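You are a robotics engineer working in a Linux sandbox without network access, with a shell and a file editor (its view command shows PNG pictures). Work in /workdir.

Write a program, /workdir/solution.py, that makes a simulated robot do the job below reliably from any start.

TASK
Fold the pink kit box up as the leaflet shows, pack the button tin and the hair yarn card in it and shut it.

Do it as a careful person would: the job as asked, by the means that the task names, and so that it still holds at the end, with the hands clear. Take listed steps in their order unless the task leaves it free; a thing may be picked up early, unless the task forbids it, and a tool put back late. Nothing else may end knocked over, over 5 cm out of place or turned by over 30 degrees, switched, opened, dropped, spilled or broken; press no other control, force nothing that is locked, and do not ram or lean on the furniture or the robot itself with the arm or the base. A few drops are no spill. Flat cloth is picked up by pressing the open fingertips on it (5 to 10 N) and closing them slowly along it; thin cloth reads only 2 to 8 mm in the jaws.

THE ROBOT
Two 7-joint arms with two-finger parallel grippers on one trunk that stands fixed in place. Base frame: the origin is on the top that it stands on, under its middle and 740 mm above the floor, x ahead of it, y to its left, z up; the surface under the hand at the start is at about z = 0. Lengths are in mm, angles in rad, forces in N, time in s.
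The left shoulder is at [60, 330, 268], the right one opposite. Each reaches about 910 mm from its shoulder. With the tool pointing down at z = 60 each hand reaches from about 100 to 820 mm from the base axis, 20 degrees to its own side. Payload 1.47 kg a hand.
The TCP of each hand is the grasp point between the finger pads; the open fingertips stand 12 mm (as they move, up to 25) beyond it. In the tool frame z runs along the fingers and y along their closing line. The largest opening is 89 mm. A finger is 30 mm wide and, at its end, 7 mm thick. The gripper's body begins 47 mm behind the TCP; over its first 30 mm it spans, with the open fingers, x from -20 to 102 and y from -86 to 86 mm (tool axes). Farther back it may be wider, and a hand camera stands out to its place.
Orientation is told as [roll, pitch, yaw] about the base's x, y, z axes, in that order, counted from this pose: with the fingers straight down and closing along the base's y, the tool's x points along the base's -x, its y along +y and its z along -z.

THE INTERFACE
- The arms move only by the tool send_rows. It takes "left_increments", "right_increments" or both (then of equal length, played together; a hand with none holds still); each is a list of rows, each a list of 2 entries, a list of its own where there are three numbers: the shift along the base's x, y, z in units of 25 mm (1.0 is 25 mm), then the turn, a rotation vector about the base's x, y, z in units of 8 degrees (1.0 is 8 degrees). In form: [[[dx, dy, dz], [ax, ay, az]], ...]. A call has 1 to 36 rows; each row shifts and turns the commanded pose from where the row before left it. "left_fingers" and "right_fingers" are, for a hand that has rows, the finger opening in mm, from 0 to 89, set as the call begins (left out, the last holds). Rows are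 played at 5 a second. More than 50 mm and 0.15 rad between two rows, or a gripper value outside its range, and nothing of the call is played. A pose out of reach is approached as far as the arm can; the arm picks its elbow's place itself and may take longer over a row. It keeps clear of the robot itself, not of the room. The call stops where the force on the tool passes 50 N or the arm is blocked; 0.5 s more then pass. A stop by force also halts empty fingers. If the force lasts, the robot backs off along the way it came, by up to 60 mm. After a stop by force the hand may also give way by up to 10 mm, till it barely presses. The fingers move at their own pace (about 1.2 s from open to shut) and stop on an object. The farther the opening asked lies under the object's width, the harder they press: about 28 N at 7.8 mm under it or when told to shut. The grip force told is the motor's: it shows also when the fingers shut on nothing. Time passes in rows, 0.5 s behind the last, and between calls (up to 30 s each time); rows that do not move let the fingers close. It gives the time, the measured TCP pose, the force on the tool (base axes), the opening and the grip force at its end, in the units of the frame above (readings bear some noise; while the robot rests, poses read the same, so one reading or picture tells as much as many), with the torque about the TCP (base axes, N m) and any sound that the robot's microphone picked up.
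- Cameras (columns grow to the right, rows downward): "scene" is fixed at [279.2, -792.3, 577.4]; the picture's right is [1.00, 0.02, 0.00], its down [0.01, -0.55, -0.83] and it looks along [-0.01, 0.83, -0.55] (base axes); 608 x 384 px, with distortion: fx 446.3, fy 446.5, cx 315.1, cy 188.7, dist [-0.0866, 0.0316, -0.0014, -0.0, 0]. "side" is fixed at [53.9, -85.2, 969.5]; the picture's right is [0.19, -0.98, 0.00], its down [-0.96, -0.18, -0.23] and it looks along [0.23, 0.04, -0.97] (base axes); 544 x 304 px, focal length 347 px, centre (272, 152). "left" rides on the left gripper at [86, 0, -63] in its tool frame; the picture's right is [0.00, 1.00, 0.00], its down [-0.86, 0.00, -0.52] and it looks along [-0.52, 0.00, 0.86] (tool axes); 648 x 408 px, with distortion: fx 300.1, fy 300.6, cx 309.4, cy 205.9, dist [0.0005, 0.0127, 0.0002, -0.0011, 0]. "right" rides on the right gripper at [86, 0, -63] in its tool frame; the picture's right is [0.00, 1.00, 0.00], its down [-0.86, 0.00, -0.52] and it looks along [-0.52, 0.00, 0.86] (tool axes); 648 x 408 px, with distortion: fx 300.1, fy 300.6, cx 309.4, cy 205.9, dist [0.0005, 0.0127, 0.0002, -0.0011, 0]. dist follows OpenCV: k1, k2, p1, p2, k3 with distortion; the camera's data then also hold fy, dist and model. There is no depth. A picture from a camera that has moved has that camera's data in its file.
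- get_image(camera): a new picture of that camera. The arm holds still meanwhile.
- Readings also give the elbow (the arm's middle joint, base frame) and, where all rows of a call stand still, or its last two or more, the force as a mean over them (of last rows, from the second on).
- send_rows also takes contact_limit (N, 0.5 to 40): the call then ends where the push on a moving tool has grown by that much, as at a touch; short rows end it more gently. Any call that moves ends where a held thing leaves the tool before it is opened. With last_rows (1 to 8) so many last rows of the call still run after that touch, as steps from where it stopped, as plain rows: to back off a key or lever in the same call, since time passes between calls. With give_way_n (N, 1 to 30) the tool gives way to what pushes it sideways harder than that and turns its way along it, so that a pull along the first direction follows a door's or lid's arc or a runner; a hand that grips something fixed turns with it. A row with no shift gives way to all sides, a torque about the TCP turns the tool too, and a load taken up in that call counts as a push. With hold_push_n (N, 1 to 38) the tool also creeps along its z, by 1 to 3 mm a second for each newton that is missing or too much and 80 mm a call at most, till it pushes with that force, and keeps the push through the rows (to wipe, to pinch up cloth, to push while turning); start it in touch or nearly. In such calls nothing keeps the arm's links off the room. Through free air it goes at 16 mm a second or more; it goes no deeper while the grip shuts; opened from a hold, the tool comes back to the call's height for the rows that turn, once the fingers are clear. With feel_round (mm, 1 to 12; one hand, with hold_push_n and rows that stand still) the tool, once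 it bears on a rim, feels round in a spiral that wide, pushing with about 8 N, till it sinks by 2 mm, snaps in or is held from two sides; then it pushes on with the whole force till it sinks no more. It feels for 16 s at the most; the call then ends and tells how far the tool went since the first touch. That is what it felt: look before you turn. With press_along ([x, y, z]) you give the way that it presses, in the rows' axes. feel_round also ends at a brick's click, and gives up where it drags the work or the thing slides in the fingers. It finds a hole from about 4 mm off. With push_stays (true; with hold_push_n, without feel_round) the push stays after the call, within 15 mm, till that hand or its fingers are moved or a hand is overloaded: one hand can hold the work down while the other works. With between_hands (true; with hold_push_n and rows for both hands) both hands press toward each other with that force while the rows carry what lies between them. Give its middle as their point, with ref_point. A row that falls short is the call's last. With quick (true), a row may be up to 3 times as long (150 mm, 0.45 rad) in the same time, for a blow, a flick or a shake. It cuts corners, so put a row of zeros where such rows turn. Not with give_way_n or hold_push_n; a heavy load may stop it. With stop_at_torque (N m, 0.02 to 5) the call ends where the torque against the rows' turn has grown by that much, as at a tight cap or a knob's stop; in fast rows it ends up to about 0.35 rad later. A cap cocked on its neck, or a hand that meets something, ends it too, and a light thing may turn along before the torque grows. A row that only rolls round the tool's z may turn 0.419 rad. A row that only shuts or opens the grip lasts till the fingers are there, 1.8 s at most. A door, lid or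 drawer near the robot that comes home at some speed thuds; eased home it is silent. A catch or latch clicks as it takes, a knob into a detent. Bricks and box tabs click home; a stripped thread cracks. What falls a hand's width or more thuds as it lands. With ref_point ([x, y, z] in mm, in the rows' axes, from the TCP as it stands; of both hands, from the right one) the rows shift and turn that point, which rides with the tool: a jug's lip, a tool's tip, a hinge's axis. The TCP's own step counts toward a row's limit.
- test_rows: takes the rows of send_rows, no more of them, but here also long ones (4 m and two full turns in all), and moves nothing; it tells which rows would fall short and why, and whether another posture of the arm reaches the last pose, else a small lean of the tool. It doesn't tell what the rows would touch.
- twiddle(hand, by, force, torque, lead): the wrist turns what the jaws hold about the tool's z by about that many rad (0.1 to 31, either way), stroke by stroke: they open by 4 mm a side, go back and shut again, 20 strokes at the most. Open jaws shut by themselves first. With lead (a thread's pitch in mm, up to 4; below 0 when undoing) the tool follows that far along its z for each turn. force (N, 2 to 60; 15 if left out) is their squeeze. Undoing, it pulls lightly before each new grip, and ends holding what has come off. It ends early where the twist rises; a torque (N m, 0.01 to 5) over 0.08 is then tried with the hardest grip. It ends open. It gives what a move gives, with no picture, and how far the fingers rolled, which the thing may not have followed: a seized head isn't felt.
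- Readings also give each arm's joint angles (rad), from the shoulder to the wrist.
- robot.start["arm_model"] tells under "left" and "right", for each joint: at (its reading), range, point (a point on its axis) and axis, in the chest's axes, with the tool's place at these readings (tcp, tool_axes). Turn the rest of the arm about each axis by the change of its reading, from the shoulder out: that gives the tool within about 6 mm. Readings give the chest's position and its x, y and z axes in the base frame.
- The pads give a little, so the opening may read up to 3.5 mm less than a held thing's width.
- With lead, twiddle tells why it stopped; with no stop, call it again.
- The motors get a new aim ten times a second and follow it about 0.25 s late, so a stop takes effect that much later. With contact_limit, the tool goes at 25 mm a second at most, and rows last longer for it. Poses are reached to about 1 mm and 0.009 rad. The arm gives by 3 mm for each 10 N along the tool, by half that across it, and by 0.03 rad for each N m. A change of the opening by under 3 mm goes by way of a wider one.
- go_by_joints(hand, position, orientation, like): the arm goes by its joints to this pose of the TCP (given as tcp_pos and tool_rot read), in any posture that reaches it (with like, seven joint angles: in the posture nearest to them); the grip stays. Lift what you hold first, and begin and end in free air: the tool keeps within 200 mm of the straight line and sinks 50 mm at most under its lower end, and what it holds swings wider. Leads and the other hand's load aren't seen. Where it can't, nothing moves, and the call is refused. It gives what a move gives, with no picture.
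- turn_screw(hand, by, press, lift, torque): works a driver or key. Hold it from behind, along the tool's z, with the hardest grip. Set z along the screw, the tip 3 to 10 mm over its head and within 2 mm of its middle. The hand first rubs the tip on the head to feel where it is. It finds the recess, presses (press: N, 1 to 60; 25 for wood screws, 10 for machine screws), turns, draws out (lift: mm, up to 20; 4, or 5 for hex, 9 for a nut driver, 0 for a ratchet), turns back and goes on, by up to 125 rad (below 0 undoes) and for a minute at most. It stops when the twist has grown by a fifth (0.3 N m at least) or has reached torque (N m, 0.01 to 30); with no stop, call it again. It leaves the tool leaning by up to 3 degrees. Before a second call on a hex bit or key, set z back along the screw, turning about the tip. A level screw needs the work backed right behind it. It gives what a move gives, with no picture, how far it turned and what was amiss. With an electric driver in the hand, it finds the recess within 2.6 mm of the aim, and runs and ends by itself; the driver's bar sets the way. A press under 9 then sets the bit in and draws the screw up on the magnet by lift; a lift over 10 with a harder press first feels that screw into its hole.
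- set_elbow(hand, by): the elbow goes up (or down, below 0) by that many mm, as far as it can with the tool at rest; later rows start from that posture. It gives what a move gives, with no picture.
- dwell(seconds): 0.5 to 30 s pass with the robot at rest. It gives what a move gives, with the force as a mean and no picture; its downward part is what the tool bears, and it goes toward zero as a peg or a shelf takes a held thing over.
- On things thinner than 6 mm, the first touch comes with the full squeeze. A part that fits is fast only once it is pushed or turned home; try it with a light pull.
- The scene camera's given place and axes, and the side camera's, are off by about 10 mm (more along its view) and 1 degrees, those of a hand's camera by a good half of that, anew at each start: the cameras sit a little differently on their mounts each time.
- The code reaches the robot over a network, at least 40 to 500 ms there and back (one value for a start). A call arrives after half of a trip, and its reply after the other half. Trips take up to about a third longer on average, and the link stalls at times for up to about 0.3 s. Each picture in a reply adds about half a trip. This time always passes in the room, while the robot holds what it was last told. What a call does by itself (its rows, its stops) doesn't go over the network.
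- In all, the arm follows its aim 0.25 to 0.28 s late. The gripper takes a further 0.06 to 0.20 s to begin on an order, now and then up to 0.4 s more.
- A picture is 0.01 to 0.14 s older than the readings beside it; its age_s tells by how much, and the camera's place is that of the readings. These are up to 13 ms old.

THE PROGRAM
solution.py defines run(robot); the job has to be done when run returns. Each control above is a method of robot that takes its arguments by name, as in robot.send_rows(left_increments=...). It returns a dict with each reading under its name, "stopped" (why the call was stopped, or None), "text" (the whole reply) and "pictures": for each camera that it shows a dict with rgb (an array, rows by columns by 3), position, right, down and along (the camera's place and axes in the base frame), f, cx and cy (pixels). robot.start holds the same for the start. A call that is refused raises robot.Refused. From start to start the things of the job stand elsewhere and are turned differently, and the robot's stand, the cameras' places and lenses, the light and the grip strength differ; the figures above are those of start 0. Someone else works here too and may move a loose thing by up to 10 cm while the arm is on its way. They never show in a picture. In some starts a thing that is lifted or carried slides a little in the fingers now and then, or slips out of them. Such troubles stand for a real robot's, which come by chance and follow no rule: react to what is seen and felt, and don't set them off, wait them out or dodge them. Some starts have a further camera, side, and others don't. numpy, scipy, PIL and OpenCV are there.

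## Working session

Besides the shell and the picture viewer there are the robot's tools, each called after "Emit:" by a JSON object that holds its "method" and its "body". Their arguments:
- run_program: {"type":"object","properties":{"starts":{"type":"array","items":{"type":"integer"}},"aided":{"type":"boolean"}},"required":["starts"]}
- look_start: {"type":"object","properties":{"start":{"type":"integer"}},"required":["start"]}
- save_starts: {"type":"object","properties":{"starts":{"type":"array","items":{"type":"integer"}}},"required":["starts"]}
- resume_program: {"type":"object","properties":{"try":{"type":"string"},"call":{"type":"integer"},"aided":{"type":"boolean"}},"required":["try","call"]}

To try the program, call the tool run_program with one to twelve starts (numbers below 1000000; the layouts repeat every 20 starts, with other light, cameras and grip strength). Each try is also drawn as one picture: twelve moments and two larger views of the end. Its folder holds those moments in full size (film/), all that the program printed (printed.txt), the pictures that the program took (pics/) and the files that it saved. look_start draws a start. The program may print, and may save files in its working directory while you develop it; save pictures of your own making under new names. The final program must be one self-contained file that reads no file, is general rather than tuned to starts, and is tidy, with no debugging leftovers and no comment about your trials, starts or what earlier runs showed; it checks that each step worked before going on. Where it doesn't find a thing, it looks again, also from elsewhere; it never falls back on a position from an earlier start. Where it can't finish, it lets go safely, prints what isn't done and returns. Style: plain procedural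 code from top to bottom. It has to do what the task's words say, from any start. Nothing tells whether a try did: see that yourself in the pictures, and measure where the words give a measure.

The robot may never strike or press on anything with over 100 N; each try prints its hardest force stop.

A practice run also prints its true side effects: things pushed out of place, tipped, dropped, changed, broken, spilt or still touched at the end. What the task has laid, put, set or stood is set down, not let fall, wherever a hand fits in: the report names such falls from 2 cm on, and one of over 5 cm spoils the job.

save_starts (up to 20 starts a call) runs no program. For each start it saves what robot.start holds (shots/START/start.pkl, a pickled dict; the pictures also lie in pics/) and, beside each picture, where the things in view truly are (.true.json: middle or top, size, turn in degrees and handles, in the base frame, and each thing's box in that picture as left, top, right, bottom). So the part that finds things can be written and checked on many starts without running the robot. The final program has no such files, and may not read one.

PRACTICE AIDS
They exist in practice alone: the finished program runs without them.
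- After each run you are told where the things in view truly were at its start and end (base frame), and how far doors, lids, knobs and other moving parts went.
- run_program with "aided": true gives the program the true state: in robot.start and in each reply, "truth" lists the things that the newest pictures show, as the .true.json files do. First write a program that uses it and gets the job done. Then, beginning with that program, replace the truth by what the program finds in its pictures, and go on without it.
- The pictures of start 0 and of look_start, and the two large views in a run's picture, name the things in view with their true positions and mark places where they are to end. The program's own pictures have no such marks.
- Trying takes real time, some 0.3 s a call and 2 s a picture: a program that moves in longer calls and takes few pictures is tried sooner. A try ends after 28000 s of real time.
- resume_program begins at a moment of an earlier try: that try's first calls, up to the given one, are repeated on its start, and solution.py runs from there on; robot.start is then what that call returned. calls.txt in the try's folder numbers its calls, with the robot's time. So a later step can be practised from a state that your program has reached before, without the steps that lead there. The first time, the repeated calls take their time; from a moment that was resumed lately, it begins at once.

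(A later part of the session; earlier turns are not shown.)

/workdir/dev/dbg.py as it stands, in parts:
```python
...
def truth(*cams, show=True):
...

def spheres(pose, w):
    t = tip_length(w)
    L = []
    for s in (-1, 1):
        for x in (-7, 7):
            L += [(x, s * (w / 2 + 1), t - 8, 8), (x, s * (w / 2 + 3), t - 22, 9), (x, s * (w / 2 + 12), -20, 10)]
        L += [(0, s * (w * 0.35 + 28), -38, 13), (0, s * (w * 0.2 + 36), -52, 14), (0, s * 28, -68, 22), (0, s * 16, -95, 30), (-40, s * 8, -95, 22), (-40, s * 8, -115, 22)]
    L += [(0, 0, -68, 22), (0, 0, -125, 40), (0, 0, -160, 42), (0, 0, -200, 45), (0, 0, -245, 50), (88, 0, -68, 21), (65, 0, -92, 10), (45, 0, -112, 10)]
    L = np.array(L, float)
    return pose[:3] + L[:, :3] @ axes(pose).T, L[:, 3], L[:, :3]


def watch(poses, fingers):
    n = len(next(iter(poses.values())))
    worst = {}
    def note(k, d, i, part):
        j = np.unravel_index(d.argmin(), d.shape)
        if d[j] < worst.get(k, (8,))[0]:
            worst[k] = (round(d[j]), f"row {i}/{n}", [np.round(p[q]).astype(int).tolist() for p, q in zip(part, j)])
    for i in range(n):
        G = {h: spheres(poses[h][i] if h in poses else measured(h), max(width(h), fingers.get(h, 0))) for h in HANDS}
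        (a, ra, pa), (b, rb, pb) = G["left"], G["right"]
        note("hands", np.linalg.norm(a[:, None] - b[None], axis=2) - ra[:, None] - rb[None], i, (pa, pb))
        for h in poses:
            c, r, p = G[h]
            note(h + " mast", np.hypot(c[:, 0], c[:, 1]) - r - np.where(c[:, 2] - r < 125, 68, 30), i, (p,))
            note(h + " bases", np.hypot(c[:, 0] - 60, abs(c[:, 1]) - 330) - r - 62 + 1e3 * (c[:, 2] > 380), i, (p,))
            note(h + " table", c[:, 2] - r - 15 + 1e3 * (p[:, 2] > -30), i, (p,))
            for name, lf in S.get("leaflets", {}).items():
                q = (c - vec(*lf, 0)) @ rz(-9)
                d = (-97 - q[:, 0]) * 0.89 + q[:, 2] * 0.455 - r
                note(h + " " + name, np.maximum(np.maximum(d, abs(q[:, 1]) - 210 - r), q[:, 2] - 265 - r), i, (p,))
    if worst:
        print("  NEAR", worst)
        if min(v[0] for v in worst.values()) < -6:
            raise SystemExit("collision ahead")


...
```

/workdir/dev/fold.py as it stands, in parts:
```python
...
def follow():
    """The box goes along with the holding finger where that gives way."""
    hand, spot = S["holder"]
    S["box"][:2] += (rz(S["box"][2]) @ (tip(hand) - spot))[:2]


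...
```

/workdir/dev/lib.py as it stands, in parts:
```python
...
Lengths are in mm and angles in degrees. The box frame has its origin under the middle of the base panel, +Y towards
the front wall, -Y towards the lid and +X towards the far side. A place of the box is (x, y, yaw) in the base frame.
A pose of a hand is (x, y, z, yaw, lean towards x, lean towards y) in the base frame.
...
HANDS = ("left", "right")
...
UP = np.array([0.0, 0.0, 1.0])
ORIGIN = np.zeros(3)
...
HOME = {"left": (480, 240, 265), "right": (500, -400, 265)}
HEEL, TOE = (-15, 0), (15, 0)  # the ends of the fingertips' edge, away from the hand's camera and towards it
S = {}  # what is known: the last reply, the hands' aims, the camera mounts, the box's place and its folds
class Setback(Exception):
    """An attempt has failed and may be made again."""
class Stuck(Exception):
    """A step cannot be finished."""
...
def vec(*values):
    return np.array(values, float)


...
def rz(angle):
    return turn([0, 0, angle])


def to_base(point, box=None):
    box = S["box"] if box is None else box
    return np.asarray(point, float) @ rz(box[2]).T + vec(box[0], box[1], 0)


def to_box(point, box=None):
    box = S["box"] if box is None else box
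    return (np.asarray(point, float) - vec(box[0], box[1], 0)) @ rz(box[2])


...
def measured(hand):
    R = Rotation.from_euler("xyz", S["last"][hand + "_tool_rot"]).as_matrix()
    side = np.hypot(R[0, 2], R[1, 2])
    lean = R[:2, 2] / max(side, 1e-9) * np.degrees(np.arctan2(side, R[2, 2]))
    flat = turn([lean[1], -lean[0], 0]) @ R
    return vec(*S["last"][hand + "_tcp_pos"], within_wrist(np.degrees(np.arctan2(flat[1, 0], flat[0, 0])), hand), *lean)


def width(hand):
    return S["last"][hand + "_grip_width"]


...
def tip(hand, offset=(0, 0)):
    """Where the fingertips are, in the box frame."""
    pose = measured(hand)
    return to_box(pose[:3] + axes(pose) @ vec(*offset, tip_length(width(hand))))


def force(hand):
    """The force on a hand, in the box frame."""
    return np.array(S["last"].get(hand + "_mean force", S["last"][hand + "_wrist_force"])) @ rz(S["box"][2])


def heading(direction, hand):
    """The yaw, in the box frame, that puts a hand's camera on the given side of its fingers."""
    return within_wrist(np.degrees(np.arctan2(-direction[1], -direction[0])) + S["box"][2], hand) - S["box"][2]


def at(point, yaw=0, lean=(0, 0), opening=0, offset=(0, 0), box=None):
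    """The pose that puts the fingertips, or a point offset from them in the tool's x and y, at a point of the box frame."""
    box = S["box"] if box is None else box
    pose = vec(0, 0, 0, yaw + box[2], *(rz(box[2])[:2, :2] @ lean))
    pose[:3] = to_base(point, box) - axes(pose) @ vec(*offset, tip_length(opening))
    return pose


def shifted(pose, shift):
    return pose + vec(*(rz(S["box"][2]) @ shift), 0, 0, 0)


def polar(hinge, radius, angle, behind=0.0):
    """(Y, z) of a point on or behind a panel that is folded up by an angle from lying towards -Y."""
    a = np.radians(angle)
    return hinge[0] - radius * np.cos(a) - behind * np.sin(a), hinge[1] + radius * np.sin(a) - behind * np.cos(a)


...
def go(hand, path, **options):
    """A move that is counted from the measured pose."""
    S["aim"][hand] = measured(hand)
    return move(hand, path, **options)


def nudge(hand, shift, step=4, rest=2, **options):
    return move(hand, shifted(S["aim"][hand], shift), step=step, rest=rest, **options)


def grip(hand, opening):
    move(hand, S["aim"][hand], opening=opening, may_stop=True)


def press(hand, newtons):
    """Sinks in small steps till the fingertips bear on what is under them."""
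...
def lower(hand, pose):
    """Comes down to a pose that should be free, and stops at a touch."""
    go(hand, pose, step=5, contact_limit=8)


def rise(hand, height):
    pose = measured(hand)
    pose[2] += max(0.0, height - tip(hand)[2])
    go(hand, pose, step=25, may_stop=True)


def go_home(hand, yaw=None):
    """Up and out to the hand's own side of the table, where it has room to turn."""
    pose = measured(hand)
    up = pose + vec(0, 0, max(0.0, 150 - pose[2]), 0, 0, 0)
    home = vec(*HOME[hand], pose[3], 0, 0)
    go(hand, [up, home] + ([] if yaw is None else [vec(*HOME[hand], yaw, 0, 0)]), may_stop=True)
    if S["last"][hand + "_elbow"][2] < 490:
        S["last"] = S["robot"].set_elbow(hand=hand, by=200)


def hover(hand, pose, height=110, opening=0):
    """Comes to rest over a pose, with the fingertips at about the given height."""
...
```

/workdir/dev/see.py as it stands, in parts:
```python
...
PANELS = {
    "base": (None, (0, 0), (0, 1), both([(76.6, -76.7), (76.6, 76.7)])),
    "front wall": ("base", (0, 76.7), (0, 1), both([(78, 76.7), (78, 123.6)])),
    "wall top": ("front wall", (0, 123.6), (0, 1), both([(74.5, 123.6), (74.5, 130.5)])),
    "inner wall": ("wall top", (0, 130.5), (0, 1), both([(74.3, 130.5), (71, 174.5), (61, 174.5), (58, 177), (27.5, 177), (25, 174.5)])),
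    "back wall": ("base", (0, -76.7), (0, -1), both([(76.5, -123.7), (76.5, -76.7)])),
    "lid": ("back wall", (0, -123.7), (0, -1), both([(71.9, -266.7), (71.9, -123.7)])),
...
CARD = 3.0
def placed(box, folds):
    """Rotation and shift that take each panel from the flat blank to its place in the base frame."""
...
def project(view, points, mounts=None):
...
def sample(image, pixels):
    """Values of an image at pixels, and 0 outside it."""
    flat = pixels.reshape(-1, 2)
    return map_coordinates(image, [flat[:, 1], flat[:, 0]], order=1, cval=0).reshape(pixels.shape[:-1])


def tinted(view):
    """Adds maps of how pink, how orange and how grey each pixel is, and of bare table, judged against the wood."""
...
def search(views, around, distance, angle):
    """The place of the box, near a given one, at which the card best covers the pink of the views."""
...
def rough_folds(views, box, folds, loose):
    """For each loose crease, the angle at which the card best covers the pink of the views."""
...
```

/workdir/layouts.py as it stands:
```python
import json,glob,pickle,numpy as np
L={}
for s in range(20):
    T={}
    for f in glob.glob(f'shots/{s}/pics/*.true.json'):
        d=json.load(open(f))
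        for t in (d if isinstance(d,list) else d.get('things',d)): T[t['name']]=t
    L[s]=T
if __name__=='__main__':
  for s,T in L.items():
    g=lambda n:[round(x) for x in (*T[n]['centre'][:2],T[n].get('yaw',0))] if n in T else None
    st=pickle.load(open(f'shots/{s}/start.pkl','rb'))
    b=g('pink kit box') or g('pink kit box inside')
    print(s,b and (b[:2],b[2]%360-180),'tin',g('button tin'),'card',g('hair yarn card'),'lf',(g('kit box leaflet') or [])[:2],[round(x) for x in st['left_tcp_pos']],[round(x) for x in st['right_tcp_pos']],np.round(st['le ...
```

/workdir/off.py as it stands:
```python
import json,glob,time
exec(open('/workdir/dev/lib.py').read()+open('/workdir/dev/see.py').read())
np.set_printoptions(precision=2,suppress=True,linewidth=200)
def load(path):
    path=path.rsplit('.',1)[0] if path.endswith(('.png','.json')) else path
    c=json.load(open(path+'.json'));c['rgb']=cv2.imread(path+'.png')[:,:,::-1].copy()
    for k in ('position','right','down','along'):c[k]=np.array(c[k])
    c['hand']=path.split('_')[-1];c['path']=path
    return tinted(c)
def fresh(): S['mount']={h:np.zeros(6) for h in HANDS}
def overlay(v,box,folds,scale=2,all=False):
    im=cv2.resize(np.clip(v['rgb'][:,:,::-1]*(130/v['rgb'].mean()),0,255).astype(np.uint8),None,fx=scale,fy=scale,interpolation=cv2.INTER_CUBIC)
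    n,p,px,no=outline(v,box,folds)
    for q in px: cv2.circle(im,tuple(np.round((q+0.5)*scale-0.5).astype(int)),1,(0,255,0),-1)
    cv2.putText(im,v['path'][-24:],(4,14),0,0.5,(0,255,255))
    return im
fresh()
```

View /workdir/v/a.png

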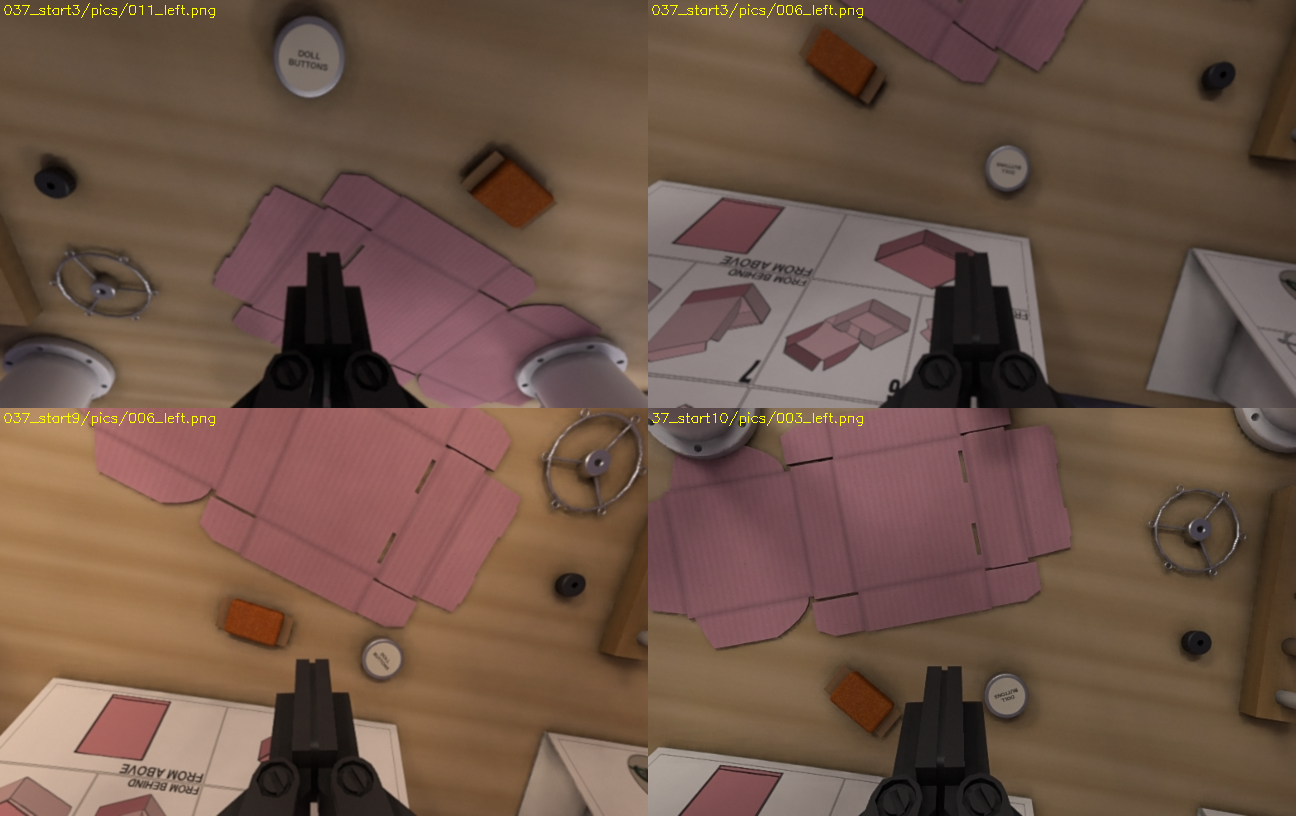

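```bash
cd /workdir; cat > dev/look.py <<'EOF'


# ---------------------------------------------------------------- Seeing the tin and the yarn card

TIN, YARN = "button tin", "hair yarn card"
CELL = 2
TABLE = np.moveaxis(np.mgrid[100:721:CELL, -480:361:CELL], 0, -1).astype(float)


def plan(view, image, height):
    """A map of a view, laid out on a level plane over the table."""
    return sample(image, project(view, np.dstack([TABLE, np.full(TABLE.shape[:2], height)])))


def spot_tin(view):
    """Places (x, y, yaw) of bright grey discs as large as the tin."""
    bright = view["light"] > 0.4 * np.median(view["light"])
    grey = plan(view, view["grey"] * bright, 11).astype(np.float32)
    other = plan(view, (1 - view["grey"]) * np.ones_like(view["pink"]), 11).astype(np.float32)
    radius = np.hypot(*np.mgrid[-20:21, -20:21]) * CELL
    disc, ring = ((m / m.sum()).astype(np.float32) for m in (radius < 21, (radius > 33) & (radius < 40)))
    score = cv2.filter2D(grey, -1, disc) * cv2.filter2D(other, -1, ring)
    score *= TABLE[..., 0] > 190
    if score.max() < 0.62:
        return []
    middle = TABLE[np.unravel_index(score.argmax(), score.shape)]
    for _ in range(3):
        weight = grey * (np.linalg.norm(TABLE - middle, axis=2) < 31)
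        middle = (TABLE * weight[..., None]).sum((0, 1)) / weight.sum()
    return [vec(*middle, 0)]


def spot_yarn(view):
    """Places (x, y, yaw of the long side) of orange oblongs as large as the yarn on its card."""
    orange = cv2.morphologyEx((plan(view, view["orange"], 11) > 0.5).astype(np.uint8), cv2.MORPH_OPEN, np.ones((3, 3)))
    count, labels = cv2.connectedComponents(orange)
    places = []
    for k in range(1, count):
        points = TABLE[labels == k]
        middle, (length, breadth), yaw = cv2.minAreaRect(points.astype(np.float32))
        if length < breadth:
            length, breadth, yaw = breadth, length, yaw + 90
        if 50 < length < 90 and 16 < breadth < 62 and len(points) * CELL ** 2 > 0.75 * length * breadth:
            places.append(vec(*middle, yaw))
    return places


def spot(name, view, near=None):
    """The place of the tin or the yarn card in a view, or None."""
    places = (spot_tin if name == TIN else spot_yarn)(view)
    near = vec(420, -60) if near is None else near[:2]
    return min(places, key=lambda p: np.linalg.norm(p[:2] - near), default=None)


# ---------------------------------------------------------------- Looking

def picture(hand):
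    return tinted({**S["robot"].get_image(camera=hand)["pictures"][hand], "hand": hand})


def look_down(x, y, height=190, hand="left"):
    """A picture straight down from over a point of the table."""
    hover(hand, at((np.clip(x + 30, 270, 500), y, height), 0, (31, 0), box=ORIGIN), height)
    return picture(hand)


def sure(seen):
    return seen["agree"] > 0.75 and seen["doubt"] < 1.0 and seen["points"] > 40


def calibrate():
    """Finds the blank, and from views of it all round how each hand's camera really sits on its mount."""
    for _ in range(3):
        go_home("right")
        views = [look_down(290, 20, 230), look_down(290, -150, 230)]
        box = search(views, vec(270, -70, 0), 204, 180)
        middle = np.clip(to_base((0, -50, 0), box), (270, -130, 120), (330, 0, 120))
        for hand, way in (("left", 1), ("right", -1)):
            if hand == "right":
                views.append(look_down(290, -90, 230, hand))
            for yaw in way * np.arange(0, 271, 90):
                go(hand, at(middle + rz(yaw) @ (-50, 0, 0), yaw, box=ORIGIN), rest=2)
                views.append(picture(hand))
            go_home(hand)
        S["mount"] = {hand: np.zeros(6) for hand in HANDS}
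        seen = fit(views, box, {}, calibrate=True, spans=(24, 16, 10, 5, 3, 3))
        if sure(seen) and all(fit([view], seen["box"], {}, spans=(3,))["agree"] > 0.6 for view in views):
            S["box"] = seen["box"]
            return
    raise Stuck("the blank is not found")


def inspect(*loose, over=(0, -30)):
    """Looks down on the box and measures its place and the given creases; looks from elsewhere if it has to."""
    go_home("right")
    views = []
    for shift, height in (((0, 0), 190), ((40, -70), 250), ((40, 90), 250), ((90, 0), 250)):
        views.append(look_down(*(to_base((*over, 0))[:2] + shift), height))
        box = S["box"]
        for _ in range(2):
            seen = fit(views[-1:], box, rough_folds(views[-1:], box, S["folds"], loose), loose)
            if sure(seen):
                S["box"], S["folds"] = seen["box"], seen["folds"]
                return views[-1]
            box = search(views[-2:], S["box"], 132, 45)
    raise Stuck("the box is not seen as it should be")


def confirm(hand):
    """Checks from close by, with the hand that is about to touch it, that the box is still in its place."""
    seen = fit([picture(hand)], S["box"], S["folds"], spans=(12, 6, 3, 3))
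    if not sure(seen) or np.linalg.norm(seen["box"] - S["box"]) > 12:
        raise Setback("the box is not where it was seen")
    S["box"] = seen["box"]


def find(name):
    """Looks for the tin or the yarn card, first where it was last seen."""
    go_home("right")
    last = S["things"].get(name)
    for x, y in ([] if last is None else [last[:2]]) + [(430, 20), (430, -170), (430, 150), (300, -100), (300, 100)]:
        place = spot(name, look_down(x - 30, y, 230), last)
        if place is not None:
            S["things"][name] = place
            return place
    raise Stuck(f"the {name} is not found")
EOF
cat > dev/job.py <<'EOF'


# ---------------------------------------------------------------- Holding the box and moving it

# Places of the box at which both arms can work on it in easy postures.
TRAY_PLACE, WING_PLACE, FLAP_PLACE, PACK_PLACE = vec(290, -100, 0), vec(268, 20, 0), vec(240, -5, 30), vec(300, -110, 20)


def other(hand):
    return HANDS[hand == "left"]


def bear_down(hand, newtons):
    """Presses down on what is just under the fingertips, and keeps pressing while the other hand works."""
    move(hand, S["aim"][hand], rest=10, hold_push_n=newtons, push_stays=True, press_along=[0, 0, -1])
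    if force(hand)[2] < 0.5 * newtons:
        raise Setback("the box is not held down")
    S["holder"] = hand, tip(hand)


def hold(hand, point, facing, lean, newtons=30):
    """Pins the card to the table with shut fingers."""
    go_home(other(hand))
    pose = at((*point, 12), heading(facing, hand), lean)
    hover(hand, pose, 70)
    lower(hand, pose)
    bear_down(hand, newtons)


def follow():
    """The box goes along with the holding finger where that gives way."""
    hand, spot_held = S["holder"]
    S["box"] = S["box"] + rz(S["box"][2]) @ ((tip(hand) - spot_held) * (1, 1, 0))


def attempt(action, *args):
    """Makes one attempt at an action, and takes the hands off the box whether it worked or not."""
    S["holder"] = None
    try:
        action(*args)
    except Setback as setback:
        print("Setback:", setback)
    holder = S["holder"][0] if S["holder"] else "left"
    for hand in (other(holder), holder):
        if 1 < width(hand) < 30:
            grip(hand, 45)
        rise(hand, 90)
        if hand == "right" or holder == "right":
            go_home(hand)


def slide_box(target):
    """Slides the box over the table: by its front wall once that is locked, till then by its far side."""
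    locked = S["folds"].get("inner wall")
    hand, point, facing, thickness = ("left", (0, 73.3, 20), (1, 0), 10) if locked else ("right", (76.6, 0, 16), (0, 1), 3)
    yaw = heading(facing, hand)
    go_home(other(hand))
    hover(hand, at(point, yaw), opening=45)
    confirm(hand)
    hover(hand, at(point, yaw), 58, 45)
    lower(hand, at(point, yaw, opening=45))
    grip(hand, 0)
    if abs(width(hand) - thickness) > 2.5:
        raise Setback("the wall is not in the fingers")
    go(hand, [at(point, yaw, opening=thickness, box=box) for box in np.linspace(S["box"], target, 5)], step=15, swing=4)
    S["box"] = target.copy()
    grip(hand, 45)


def bring_box(target):
    for _ in range(5):
        if np.linalg.norm((S["box"] - target) * (1, 1, 3)) < 16:
            return
        attempt(slide_box, target)
        inspect()
    raise Stuck("the box does not slide into reach")


# ---------------------------------------------------------------- Sides, wings and flap

def lift_edge(hand, hinge, out, angle, push=13.0):
    """Lifts a flat panel by the friction of a fingertip pushed against its cut edge."""
    press(hand, 5)
    if tip(hand, HEEL)[2] > 2:
        raise Setback("the finger has come down on something")
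    for _ in range(14):
        felt = force(hand)
        if felt @ out > push - 1.5:
            break
        sink = np.clip((3.5 - felt[2]) * 0.2 + max(tip(hand, HEEL)[2] - 0.1, 0), -0.5, 1.5)
        nudge(hand, -out * np.clip((push - felt @ out) * 0.45, 0.7, 2.5) - UP * sink)
    for _ in range(40):
        follow()
        arm = tip(hand, HEEL) - hinge
        now = np.arctan2(arm[2], arm @ out)
        if np.degrees(now) > angle:
            return
        radial = out * np.cos(now) + UP * np.sin(now)
        ahead = UP * np.cos(now + 0.07) - out * np.sin(now + 0.07)
        if force(hand) @ radial < 0.2 * push:
            break
        nudge(hand, 6 * ahead - radial * np.clip((push - force(hand) @ radial) * 0.3, -2, 2))
    raise Setback("the edge has slipped off the finger")


def bend_over(name, hand, hinge, length, angle, holding):
    """Lifts a panel a little, gets behind it, bends it well past upright and lets it spring back."""
    hinge, out = vec(*hinge, CARD / 2), vec(*PANELS[name][2], 0)
    yaw = heading(out, hand)

    def pose(r, z, lean=0):
        return at(hinge + out * r + UP * (z - CARD / 2), yaw, out[:2] * lean, offset=HEEL)

    hold(other(hand), *holding)
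    hover(hand, pose(length + 6, 0))
    confirm(hand)
    hover(hand, pose(length + 6, 0), 30)
    lower(hand, pose(length + 6, 3 if S["folds"].get(name, 0) < 14 else 7))
    if S["folds"].get(name, 0) < 14:
        lift_edge(hand, hinge, out, 48)
        go(hand, [pose(length + 5, 0.85 * length), pose(length + 5, 7)], step=12)
        follow()
    radius = length - 8
    scoop = [pose(length * np.cos(a) + 1, 1.5 + length * np.sin(a) - lap) for a, lap in zip(np.radians([22, 35, 48, 62]), [12, 11, 10, 9])]
    go(hand, scoop + [pose(0, radius)], step=6, rest=1)
    for a in [115, 135, angle - 8, angle - 4, angle, angle]:
        follow()
        inward, z = polar((0, CARD / 2), radius, a, CARD / 2)
        go(hand, pose(-inward, z, 10), step=6, rest=2)
    S["folds"][name] = 88
    go(hand, [pose(-0.5 * radius, radius + 4, 10), pose(12, length + 18)], step=12)


def fold_upright(name, place, hand, hinge, length, angle, least, holding):
    """Folds a panel till it stays upright by itself, bending it further over each time that it falls short."""
    for _ in range(5):
        if place is not None:
            bring_box(place)
        attempt(bend_over, name, hand, hinge, length, angle, holding)
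        inspect(name, over=(0, max(hinge[1], -200)))
        if S["folds"][name] >= least:
            return
        if S["folds"][name] > 70:
            angle = min(angle + least + 2 - S["folds"][name], 169)
    raise Stuck(f"the {name} does not stay up")


def fold_sides():
    fold_upright("far side", None, "right", (76.6, 0), 47.4, 158, 87, ((-55, 0), (0, 1), (0, 3)))
    fold_upright("near side", TRAY_PLACE, "left", (-76.6, 0), 47.4, 158, 87, ((40, 0), (1, 0), (8, -25)))


def fold_wings_and_flap():
    fold_upright("far wing", WING_PLACE, "right", (71.9, -208), 38.4, 151, 84, ((-38, -208), (-1, 0), (-8, 25)))
    fold_upright("near wing", WING_PLACE, "left", (-71.9, -208), 38.4, 151, 84, ((38, -208), (1, 0), (8, -25)))
    fold_upright("flap", FLAP_PLACE, "right", (0, -266.7), 37.8, 163, 84, ((0, -165), (-1, 0), (15, 18)))


# ---------------------------------------------------------------- Ears

EARS = {"far front ear": (1, 1), "near front ear": (-1, 1), "far back ear": (1, -1), "near back ear": (-1, -1)}


def bend_ear(hand, name, angle):
    """Sweeps an ear inwards from outside the box and bends it well past square."""
    sx, sy = EARS[name]
    yaw, a = heading((-1, 0), hand), np.radians(angle)
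    slant = 20 if name == "near back ear" else 0

    def pose(inward, outward, z=14, lean=0):
        return at((sx * (76.6 - inward), sy * (73.3 + outward), z), yaw, (lean, 0))

    hover(hand, pose(-50 - slant / 2, 24, 20, slant), 60)
    lower(hand, pose(-50 - slant / 2, 24, 20, slant))
    for goal in ((10 - slant / 2, 34, 20, slant), (35, 22, 16, slant / 2), (46, -10), (44, -34), (36 * np.sin(a) + 19, 36 * np.cos(a) - 6)):
        follow()
        go(hand, pose(*goal), step=8, rest=2)
    go(hand, [pose(52, -44), pose(52, -44, 75)], step=15)
    S["folds"][name] = 88


def square_side(hand, sx):
    """Pushes a side back upright; bending the ears over presses it outwards."""
    yaw = heading((-1, 0), hand)

    def pose(x, z=30):
        return at((sx * (x + 15), -20, z), yaw)

    hover(hand, pose(100), 60)
    lower(hand, pose(100))
    follow()
    go(hand, pose(76), step=6, rest=2)
    go(hand, [pose(95), pose(95, 75)], step=15)


def bend_front_ears(names):
    hold("right", (0, -45), (-1, 0), (15, -20))
    hover("left", at((0, 130, 0), heading((-1, 0), "left")))
    confirm("left")
    for name in names:
        bend_ear("left", name, 159)


def bend_back_ears(names):
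    hold("left", (0, 135), (-1, 0), (0, 10))
    hover("right", at((60, -100, 0), heading((-1, 0), "right")))
    confirm("right")
    for name, sx in (("far back ear", 1), ("near back ear", -1)):
        if name in names:
            bend_ear("right", name, 159)
        square_side("right", sx)


def fold_ears():
    bring_box(TRAY_PLACE)
    attempt(bend_front_ears, list(EARS)[:2])
    inspect("far side", "near side", over=(0, 0))
    attempt(bend_back_ears, list(EARS)[2:])
    inspect("far side", "near side", over=(0, 0))


# ---------------------------------------------------------------- Front wall and inner wall

def raise_front_wall():
    """Lifts the front wall together with the inner wall, and bends it upright against the ears."""
    yaw = heading((0, 1), "left")

    def pose(y, z):
        return at((0, y, z), yaw, offset=HEEL)

    hover("left", pose(181, 0))
    confirm("left")
    hover("left", pose(181, 0), 30)
    lower("left", pose(181, 3))
    lift_edge("left", vec(0, 127, CARD / 2), vec(0, 1, 0), 56, 14)
    go("left", [pose(180, 44), pose(180, 3)], step=12)
    follow()
    for a, radius, lap in zip(np.radians([9, 18, 28, 40, 52, 65, 90, 105]), [95, 93, 92, 91, 90, 90, 90, 90], [12, 12, 12, 13, 16, 20, 27, 27]):
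        go("left", pose(76.7 + radius * np.cos(a), 1.5 + radius * np.sin(a) - lap), step=6, rest=1)
    go("left", pose(125, 75), step=15)


def roll_inner_wall():
    """One finger backs the front wall while the other rolls the inner wall over the ears and down inside."""
    yaw = heading((1, 0), "left")

    def pose(y, z, lean, opening):
        return at((36, y, z), yaw, (18, lean), opening, (0, -opening / 2))

    go("left", [at((20, 190, 80), heading((0, 1), "left")), pose(190, 60, 33, 50)], opening=50)
    follow()
    go("left", [pose(180, 38, 33, 50), pose(80, 38, 33, 50), pose(80, 23, 33, 50)], step=6, rest=1)
    for opening, z, lean in ((45, 19, 30), (39, 17, 24), (33, 17, 19), (27, 17, 14), (21, 17, 9), (16, 16, 4), (12, 15, 0)):
        for _ in range(2):
            if go("left", pose(79.5, z, lean, opening), opening=opening, step=6, rest=1, may_stop=True):
                break
    rise("right", 75)
    S["holder"] = "left", None
    grip("left", 0)
    grip("left", 7)
    if not 6 < width("left") < 13:
        raise Setback("the inner wall is not pinched against the front wall")


def press_tabs():
    """Presses on the rolled wall till its two tabs click into their slots."""
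    S["box"] = S["box"] + rz(S["box"][2]) @ (0, tip("left")[1] - 73.3, 0)
    yaw = heading((0, 1), "right")
    way = [((-90, -30, 100), heading((-1, 0), "right")), ((-90, -30, 100), yaw), ((-60, 71, 75), yaw), ((-45, 71, 62), yaw), ((-45, 71, 58), yaw)]
    go("right", [at(point, facing, (-18, 0)) for point, facing in way], step=20)
    clicks = 0
    for _ in range(16):
        nudge("right", -2.5 * UP)
        clicks += S["last"]["text"].count("click")
        if clicks >= 2 or force("right")[2] > 36:
            break
    nudge("right", 25 * UP)
    grip("left", 50)
    S["clicks"] = clicks


def make_front_wall():
    hold("right", (0, -15), (-1, 0), (12, -12))
    raise_front_wall()
    roll_inner_wall()
    press_tabs()
    S["folds"].update({"front wall": 90, "wall top": 82, "inner wall": 97})


def lock_front_wall():
    bring_box(TRAY_PLACE)
    attempt(make_front_wall)
    inspect("front wall", over=(0, 0))
    if S["folds"].get("front wall", 0) < 84:
        raise Stuck("the inner wall is not locked")


# ---------------------------------------------------------------- Back wall and lid

BACK_HINGE, LID_HINGE = (-76.7, 1.5), (-76.7, 48.5)


def hold_front(point, lean, newtons):
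    """Holds the box down by the top of its front wall; the point is where the finger's inner corner goes."""
    yaw = heading((0, 1), "left")
    go_home("right")
    hover("left", at(point, yaw, lean, offset=HEEL), 130)
    confirm("left")
    hover("left", at(point, yaw, lean, offset=HEEL), 85)
    lower("left", at(point, yaw, lean, offset=HEEL))
    bear_down("left", newtons)


def behind_lid(y, z, lean=-30):
    return at((-15, y, z), heading((0, 1), "right"), (5, lean), offset=TOE)


def bend_back_wall():
    """Lifts the lid by its flap, gets behind it and bends the back wall upright; it springs back half open."""
    yaw, flap = heading((1, 0), "right"), S["folds"]["flap"]

    def pose(angle, opening):
        return at((-15, *polar(polar(BACK_HINGE, 190.5, angle), 16, angle + flap)), yaw, (-5, angle + flap - 90), opening)

    hold_front((33, 66, 63), (30, 10), 22)
    hover("right", pose(0, 40), opening=40)
    confirm("right")
    hover("right", pose(0, 40), 48, 40)
    lower("right", pose(0, 40))
    grip("right", 0)
    if not 1 < width("right") < 6:
        raise Setback("the flap is not in the fingers")
    go("right", [pose(angle, 3) for angle in [*range(6, 55, 6), *range(48, 23, -6)]], step=15, swing=4)
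    grip("right", 40)
    S["folds"]["back wall"] = 20
    rise("right", 150)
    go_home("right", behind_lid(0, 0)[3])
    follow()
    go("right", [behind_lid(-275, 150, -10), behind_lid(-275, 20), behind_lid(-250, 20)], opening=0, step=20)
    arc = ((14, 172), (24, 168), (35, 164), (50, 160), (65, 160), (80, 162), (88, 164), (96, 166))
    go("right", [behind_lid(*polar(BACK_HINGE, radius, angle, 1.5)) for angle, radius in arc], step=12, rest=2)
    go("right", [behind_lid(*polar(BACK_HINGE, 160, angle, 8)) for angle in (80, 65, 50, 35, 25)] + [behind_lid(-265, 70)], step=10)
    S["folds"]["back wall"] = 37


def raise_back_wall():
    for _ in range(3):
        bring_box(FLAP_PLACE)
        attempt(bend_back_wall)
        inspect("back wall")
        if S["folds"]["back wall"] > 28:
            return
    raise Stuck("the back wall does not come up")


def push_lid_down():
    """Swings the lid over; its flap slides down the leaning finger on the front wall and into the box."""
    hold_front((25, 67, 64), (15, 22), 15)
    go_home("right", behind_lid(0, 0)[3])
    first = S["folds"]["back wall"] - 10
    y, z = polar(BACK_HINGE, 160, first, 4)
    go("right", [behind_lid(-270, 190, -20), behind_lid(-270, z), behind_lid(y, z)], opening=0, step=20)
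    go("right", [behind_lid(*polar(BACK_HINGE, 160, angle, 1.5)) for angle in np.linspace(first + 10, 96, 6)], step=12, rest=2)
    for angle in (108, 120, 130, 140, 147, 153, 158, 161, 164, 167, 169, 173, 176, 178, 180, 181, 182):
        if angle == 173:
            go("left", [shifted(measured("left"), (0, 3, 6)), shifted(measured("left"), (20, 70, 50))], step=10)
        elif angle < 173:
            follow()
        lean = np.interp(angle, (108, 169, 178), (-30, -14, 0))
        go("right", behind_lid(*polar(LID_HINGE, 113, angle, 1.5), lean), step=8, rest=2)
        if np.linalg.norm(force("right")) > 9:
            raise Setback("the lid does not go down")
    S["folds"].update({"back wall": 89, "lid": 91, "flap": 89})


def shut_lid():
    bring_box(PACK_PLACE)
    attempt(push_lid_down)
    inspect("lid", over=(150, 0))
    if S["folds"].get("lid", 0) < 86:
        raise Stuck("the lid is not shut")


# ---------------------------------------------------------------- The tin and the yarn card

BREADTH = {TIN: 49, YARN: 40}
RADIUS = {TIN: 25, YARN: 47}
IN_BOX = {YARN: ((22, -2), (0, 1)), TIN: ((-33, -2), (-1, 0))}  # where each lies, and on which side the camera is then


def take(name):
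    """Picks a thing up with the left hand; gives the height of the fingertips over its underside."""
    place, opening = S["things"][name], BREADTH[name] + 26
    for height in (120, 70):
        yaw = np.clip((place[2] + 35) % 180 - 35, -15, 145)
        hover("left", at((*place[:2], 0), yaw, box=ORIGIN), height, opening)
        seen = spot(name, picture("left"), place)
        if seen is None or np.linalg.norm(seen[:2] - place[:2]) > 25:
            raise Setback(f"the {name} is not where it was seen")
        place = S["things"][name] = seen
    floor = CARD * in_tray(place)
    hover("left", at((*place[:2], 0), yaw, box=ORIGIN), 55 if floor else 35, opening)
    lower("left", at((*place[:2], 5 + floor), yaw, opening=BREADTH[name], box=ORIGIN))
    grip("left", 0)
    if width("left") < 12:
        raise Setback(f"the {name} is not in the fingers")
    return tip("left")[2] - floor


def set_down(name, point, yaw, clearance):
    """Carries a thing just over what is in the way and lowers it till it stands on the table or the box's floor."""
    over_foot = take(name)
    held = width("left")
    above = at((*point, over_foot + clearance), yaw if yaw is not None else measured("left")[3], opening=held, box=ORIGIN)
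    lifted = measured("left")
    lifted[2] = above[2]
    go("left", [lifted, above], step=20, swing=6, rest=1)
    if width("left") < 12:
        raise Setback(f"the {name} has slipped out")
    S["things"][name] = vec(*point, above[3])
    go("left", shifted(above, -UP * (clearance + 12)), step=4, contact_limit=4, may_stop=True)
    grip("left", held + 14)


def in_tray(place):
    return bool(S["folds"].get("inner wall")) and (abs(to_box((*place[:2], 0))) < 75).all()


def room_for(name, views):
    """For each cell of the table: how much room a thing has there beside the folding, and beside other things."""
    needed = np.zeros(TABLE.shape[:2], np.uint8)
    for box in [*np.linspace(S["box"], TRAY_PLACE, 6), WING_PLACE, FLAP_PLACE, PACK_PLACE]:
        rim = to_base([(x, y, 0) for x, y in ((128, 180), (128, -270), (60, -310), (-128, -310), (-128, 180))], box)
        cv2.fillPoly(needed, [np.round((rim[:, 1::-1] - TABLE[0, 0, ::-1]) / CELL).astype(np.int32)], 1)
    bare = (np.max([plan(view, view["wood"], 0) for view in views], 0) > 0.5).astype(np.uint8)
    bare = cv2.morphologyEx(bare, cv2.MORPH_CLOSE, np.ones((2, 2)))
    return [cv2.distanceTransform(free, cv2.DIST_L2, 5) * CELL - RADIUS[name] for free in (1 - needed, bare)]


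def put_aside(name):
    """Sets a thing down where the folding cannot reach it, if it lies in the way."""
    for _ in range(4):
        place = find(name)
        distance = np.linalg.norm(TABLE - place[:2], axis=2)
        if room_for(name, [picture("left")])[0].flat[distance.argmin()] > 35:
            return
        from_work, from_things = room_for(name, [look_down(430, 60, 230), look_down(470, -120, 230)])
        merit = np.minimum(from_work - 45, 0) * 8 + np.minimum(from_things - 35, 0) * 10 - distance * 0.2 - np.maximum(TABLE[..., 0] - 600, 0)
        attempt(set_down, name, TABLE[np.unravel_index(merit.argmax(), merit.shape)], None, 26)
    raise Stuck(f"there is no room to put the {name} aside")


def clear_table():
    for name in (YARN, TIN):
        put_aside(name)
    inspect()


def is_packed(name, place):
    """Whether a thing lies on the box's floor, clear of where the lid's wings and flap come down."""
    ends = [place[:2] + rz(place[2])[:2, :2] @ (x, y) for x in (-42, 42) for y in (-20, 20)] if name == YARN else [place[:2]]
    reach = abs(to_box([(*end, 0) for end in ends])[:, :2] - (0, -3)) + 25 * (name == TIN)
    return (reach < (68, 65)).all()


def pack(name):
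    point, facing = IN_BOX[name]
    for _ in range(5):
        bring_box(PACK_PLACE)
        if is_packed(name, find(name)):
            return
        attempt(set_down, name, to_base((*point, 0))[:2], heading(facing, "left") + S["box"][2], 62)
        inspect()
    raise Stuck(f"the {name} is not in the box")


def pack_both():
    for name in (YARN, TIN):
        pack(name)


# ---------------------------------------------------------------- The job

STEPS = (
    ("find the blank", calibrate),
    ("clear the table", clear_table),
    ("fold the sides", fold_sides),
    ("fold the ears", fold_ears),
    ("lock the front wall", lock_front_wall),
    ("fold the wings and the flap", fold_wings_and_flap),
    ("raise the back wall", raise_back_wall),
    ("pack the tin and the yarn card", pack_both),
    ("shut the lid", shut_lid),
)


def begin(robot):
    S.update(robot=robot, last=robot.start, box=vec(0, 0, 0), folds={}, things={}, holder=None)
    S["mount"] = {hand: np.zeros(6) for hand in HANDS}
    S["aim"] = {hand: measured(hand) for hand in HANDS}


def run(robot):
    begin(robot)
    for k, (_, step) in enumerate(STEPS):
        try:
            step()
        except (Setback, Stuck, robot.Refused) as trouble:
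            print(f"Stopped: {trouble}. Not done: {', '.join(words for words, _ in STEPS[k:])}.")
            break
    else:
        print("The box is folded, packed and shut.")
    for hand in HANDS:
        go_home(hand)
EOF
python3 - <<'EOF'
s=open('/workdir/dev/lib.py').read()
s=s.replace('''    go(hand, [up, home] + ([] if yaw is None else [vec(*HOME[hand], yaw, 0, 0)]), may_stop=True)
''','''    turned = home if yaw is None else vec(*HOME[hand], yaw, 0, 0)
    if np.linalg.norm(turned - pose) > 12:
        go(hand, [up, home, turned], may_stop=True)
''')
s=s.replace('''    pose[2] += max(0.0, height - tip(hand)[2])
    go(hand, pose, step=25, may_stop=True)''','''    if tip(hand)[2] < height - 3:
        go(hand, shifted(pose, UP * (height - tip(hand)[2])), step=25, may_stop=True)''')
open('/workdir/dev/lib.py','w').write(s)
old=open('/workdir/old/dev_ctx3/dbg.py').read()
sph=old[old.index('def spheres'):old.index('def watch')]
open('/workdir/dev/dbg.py','w').write('''

# ======================================================== development only
import builtins, pickle, json, time, traceback
_log = open("log.txt", "w")
KNOWN = ("time", "chest", "joint angles", "elbow", "_tcp_pos", "_tool_rot", "_wrist_force", "_moment", "_grip_width", "_finger_force", "allow a turn", "mean force", "truth", "still pressing", "stopped", "picture")
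D = {"calls": 0, "T": {}, "angles": {}, "pics": 0}
NAMES = {"left side": "far side", "right side": "near side", "lid flap": "flap", "left lid wing": "far wing", "right lid wing": "near wing",
         "left front ear": "far front ear", "right front ear": "near front ear", "left back ear": "far back ear", "right back ear": "near back ear"}


def log(*a):
    builtins.print(*a, file=_log, flush=True)


def print(*a):
    builtins.print(*a); log("PRINT", *a)


def fm(v):
    return " ".join(f"{x:.1f}" for x in v)


def short(n):
    return "".join(w[0] for w in n.split()) if " " in n else n


def true_state(T):
    """Box place and folds from the truth."""
    folds = {NAMES.get(n[13:], n[13:]): t["now"] for n, t in T.items() if "now" in t and n.startswith("pink")}
    b = T.get("pink kit box")
    if not b:
        return None, folds
    box = vec(*b["centre"][:2], b["yaw"] % 360 - 180)
    MID = {"far side": (100.4, 0), "near side": (-100.4, 0), "back wall": (0, -100.4), "lid": (0, -195.3), "flap": (0, -285.6), "front wall": (0, 100.4)}
    A, B = [(0, 0)], [b["centre"][:2]]
    fr = placed(ORIGIN, {**D["angles"], **folds})
    for n, t in T.items():
        k = NAMES.get(n[13:], n[13:])
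        if k in MID and n.startswith("pink"):
            A.append((fr[k][0] @ (*MID[k], 1.5) + fr[k][1])[:2]); B.append(t["centre"][:2])
    if len(A) > 2:
        A, B = np.array(A, float), np.array(B, float)
        a, c = A - A.mean(0), B - B.mean(0)
        yaw = np.degrees(np.arctan2((a[:, 0] * c[:, 1] - a[:, 1] * c[:, 0]).sum(), (a * c).sum()))
        yaw = np.clip(yaw, box[2] - 0.5, box[2] + 0.5)
        box = vec(*(B.mean(0) - rz(yaw)[:2, :2] @ A.mean(0)), yaw)
    return box, folds


class Counted:
    def __init__(self, robot):
        self.robot, self.start, self.Refused = robot, robot.start, robot.Refused

    def __getattr__(self, name):
        def call(**k):
            D["calls"] += 1
            r = getattr(self.robot, name)(**k)
            if "truth" in r:
                T = D["T"] = {t["name"]: t for t in r["truth"]}
                D["box"], f = true_state(T)
                D["new"] = {**D.get("new", {}), **{n: a for n, a in f.items() if abs(a - D["angles"].get(n, 0)) > 0.7}}
                D["angles"].update({n: a for n, a in f.items() if n in D["new"]})
                D["exact"] = {**D.get("exact", {}), **f}
            if name == "get_image":
                v = {a: (b.tolist() if hasattr(b, "tolist") else b) for a, b in r["pictures"][k["camera"]].items() if a != "rgb"}
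                v.update(hand=k["camera"], stack=[f.name for f in traceback.extract_stack()[-7:-1] if not f.name.startswith("_")], mount={h: m.tolist() for h, m in S["mount"].items()}, sbox=S["box"].tolist(), sfolds=S["folds"],
                         tbox=None if D.get("box") is None else D["box"].tolist(), tfolds=D.get("exact", {}), things={n: [*D["T"][n]["centre"], D["T"][n]["yaw"]] for n in (TIN, YARN) if n in D["T"]})
                cv2.imwrite(f"v{D['calls']:04d}.png", r["pictures"][k["camera"]]["rgb"][:, :, ::-1]); json.dump(v, open(f"v{D['calls']:04d}.json", "w"))
            else:
                S["last"] = r
                say([h for h in HANDS if h + "_increments" in k or k.get("hand") == h], name)
            return r
        return call


def changes():
    out = " ".join(f"{short(n)}={a}" for n, a in D.get("new", {}).items()); D["new"] = {}
    return out


def say(hands, name):
    r = S["last"]
    st = [f.name for f in traceback.extract_stack() if not f.name.startswith(("_", "<")) and f.name not in ("call", "say", "move", "go", "run", "attempt")]
    out = f"[{D['calls']}] {'/'.join(st[-2:])}"
    for h in hands:
        out += f" | {h[0]} {fm(tip(h))} F {fm(force(h))}" + (f" w{width(h)} g{r[h + '_finger_force']}" if width(h) > 0.5 else "")
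        q = r[h + "_joint angles"]
        if np.hypot(q[1], q[5]) < 0.45 or q[3] > 2.9 or r[h + "_elbow"][2] < 430:
            out += f" POSTURE {fm(q)} z{r[h + '_elbow'][2]:.0f}"
    extra = [l for l in r["text"].splitlines() if not any(k in l.split(":")[0] for k in KNOWN)]
    extra = [e for e in extra if e not in D.setdefault("seen", set())]
    D["seen"] |= {e for e in extra if "so far" in e}
    log(out, "STOP " + r["stopped"][:90] if r["stopped"] else "", [e[:160] for e in extra] or "", changes())


'''+sph+'''
def watch(hand, poses, opening):
    worst = {}
    o = HANDS[hand == "left"]
    b, rb, pb = spheres(measured(o), width(o))
    lf = D.setdefault("leaflets", {})
    lf.update({n: t["centre"][:2] for n, t in D["T"].items() if n == "kit box leaflet"})
    for i, pose in enumerate(poses):
        def note(k, d, part):
            j = np.unravel_index(d.argmin(), d.shape)
            if d[j] < worst.get(k, (6,))[0]:
                worst[k] = (round(d[j]), f"{i}/{len(poses)}", [np.round(p[q]).astype(int).tolist() for p, q in zip(part, j)])
        c, r, p = spheres(pose, max(width(hand), opening or 0))
        note("hands", np.linalg.norm(c[:, None] - b[None], axis=2) - r[:, None] - rb[None], (p, pb))
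        note("mast", np.hypot(c[:, 0], c[:, 1]) - r - np.where(c[:, 2] - r < 125, 68, 30), (p,))
        note("bases", np.hypot(c[:, 0] - 60, abs(c[:, 1]) - 330) - r - 62 + 1e3 * (c[:, 2] > 380), (p,))
        note("table", c[:, 2] - r - 15 + 1e3 * (p[:, 2] > -30), (p,))
        for name, at_ in lf.items():
            q = (c - vec(*at_, 0)) @ rz(-9)
            d = (-97 - q[:, 0]) * 0.89 + q[:, 2] * 0.455 - r
            note("leaflet", np.maximum(np.maximum(d, abs(q[:, 1]) - 210 - r), q[:, 2] - 265 - r), (p,))
    if worst:
        log("  NEAR", hand, worst)


_move0 = move


def move(hand, path, **k):
    P = [S["aim"][hand]] + (path if isinstance(path, list) else [path])
    watch(hand, [q for a, b in zip(P, P[1:]) for q in np.linspace(a, b, 2 + int(np.linalg.norm(b - a) / 12))], k.get("opening"))
    return _move0(hand, path, **k)


_fit0 = fit


def fit(views, box, folds, loose=(), **k):
    r = _fit0(views, box, folds, loose, **k)
    if len(views) > 1 or k.get("spans") != (3,):
        t = D.get("box")
        err = "" if t is None else "err " + fm([*((r["box"] - t) * (1, 1, 0) @ rz(t[2]))[:2], r["box"][2] - t[2]])
        log(f"  FIT [{D['calls']}] {traceback.extract_stack()[-2].name} {views[0]['hand'][0]} {fm(r['box'])} {err} ag {r['agree']:.2f} n{r['points']} d{r['doubt']:.2f}",
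            *[f"{short(n)} {r['folds'][n]:.1f}({D.get('exact', {}).get(n)})+-{r['fold doubt'][n]:.1f}" for n in loose], "|", changes())
    return r


_spot0 = spot


def spot(name, view, near=None):
    r = _spot0(name, view, near)
    t = D["T"].get(name)
    log(f"  SPOT [{D['calls']}] {name}", None if r is None else fm(r), t and (t["centre"], t["yaw"], t["tilt"]))
    return r


_begin0 = begin
RESUME = None
STOP_AFTER = 99


def begin(robot):
    _begin0(Counted(robot))
    if RESUME:
        k, calls, state, dd = pickle.loads(RESUME)
        S.update(state); D.update(dd); D["calls"] = calls; D["skip"] = k


def _staged(k, step):
    def _run():
        if k < D.get("skip", 0) or k > STOP_AFTER:
            return
        log(f"STAGE {k} {step.__name__} at call {D['calls']} t={S['last']['time']} real {time.time() - D.setdefault('t0', time.time()):.0f}")
        open(f"stage{k}.pkl", "wb").write(pickle.dumps((k, D["calls"], {n: S[n] for n in ("box", "folds", "things", "mount")}, {n: D[n] for n in ("angles", "exact", "leaflets") if n in D})))
        try:
            step()
        except (Setback, Stuck):
            raise
        except Exception:
            log(traceback.format_exc()); raise
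    return _run


STEPS = tuple((w, _staged(k, s)) for k, (w, s) in enumerate(STEPS))
''')
EOF
cat > mk.sh <<'EOF'
#!/bin/bash
# mk.sh [run stage] : dev build (optionally resuming at a stage); env STOP=n ; mk.sh final : clean build
cd /workdir
cat dev/lib.py dev/see.py dev/look.py dev/job.py > solution.py
if [ "$1" != final ]; then
  cat dev/dbg.py >> solution.py
  [ -n "$STOP" ] && echo "STOP_AFTER = $STOP" >> solution.py
  [ -n "$2" ] && python3 -c "
import pickle,glob
b=open(glob.glob('runs/$1*/stage$2.pkl')[0],'rb').read();open('solution.py','a').write('RESUME = %r\n'%b);print('resume at call',pickle.loads(b)[1])"
  [ -n "$EXTRA" ] && cat $EXTRA >> solution.py
fi
python3 -m py_compile solution.py
EOF
cat > last.sh <<'EOF'
#!/bin/bash
# last.sh [runprefix] : summary lines of logs
p=${1:-$(ls /workdir/runs | tail -1 | cut -c1-3)}
for d in /workdir/runs/$p*; do echo "== $(basename $d)"; grep -E "${PAT:-STAGE|FIT|SPOT|PRINT|STOP|NEAR|POSTURE|heard|Error}" $d/log.txt | cut -c1-${W:-190}; done
EOF
sed -i "s#exec(open('/workdir/dev/lib.py').read()+open('/workdir/dev/see.py').read())#exec(''.join(open(f'/workdir/dev/{n}.py').read() for n in ('lib','see','look','job')))#" off.py
cat > /tmp/t8.py <<'EOF'
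exec(open('/workdir/off.py').read())
import pickle
from layouts import L
cal=pickle.load(open('v/cal.pkl','rb'))
for s,(box,m) in cal.items():
    S['mount']=dict(m)
    for n in (TIN,YARN):
        t=L[s][n];o=[]
        for f in sorted(glob.glob(f'runs/037_start{s}/pics/*left.png'))[1:]:
            p=spot(n,load(f))
            if p is None: o.append(None);continue
            d=(np.r_[p[:2]-t['centre'][:2],0]@rz(t['yaw']*(n==YARN)))[:2]
            o.append(np.round([*d,(p[2]-t['yaw']+90)%180-90 if n==YARN else 0],0))
        print(s,n,*o)
EOF
PYTHONPATH=. python3 /tmp/t8.py; ./mk.sh
```

```text
Traceback (most recent call last):
  File "/tmp/t8.py", line 1, in <module>
    exec(open('/workdir/off.py').read())
    ~~~~^^^^^^^^^^^^^^^^^^^^^^^^^^^^^^^^
  File "<string>", line 2, in <module>
  File "<string>", line 7, in <module>
ModuleNotFoundError: No module named 'cv2'
```

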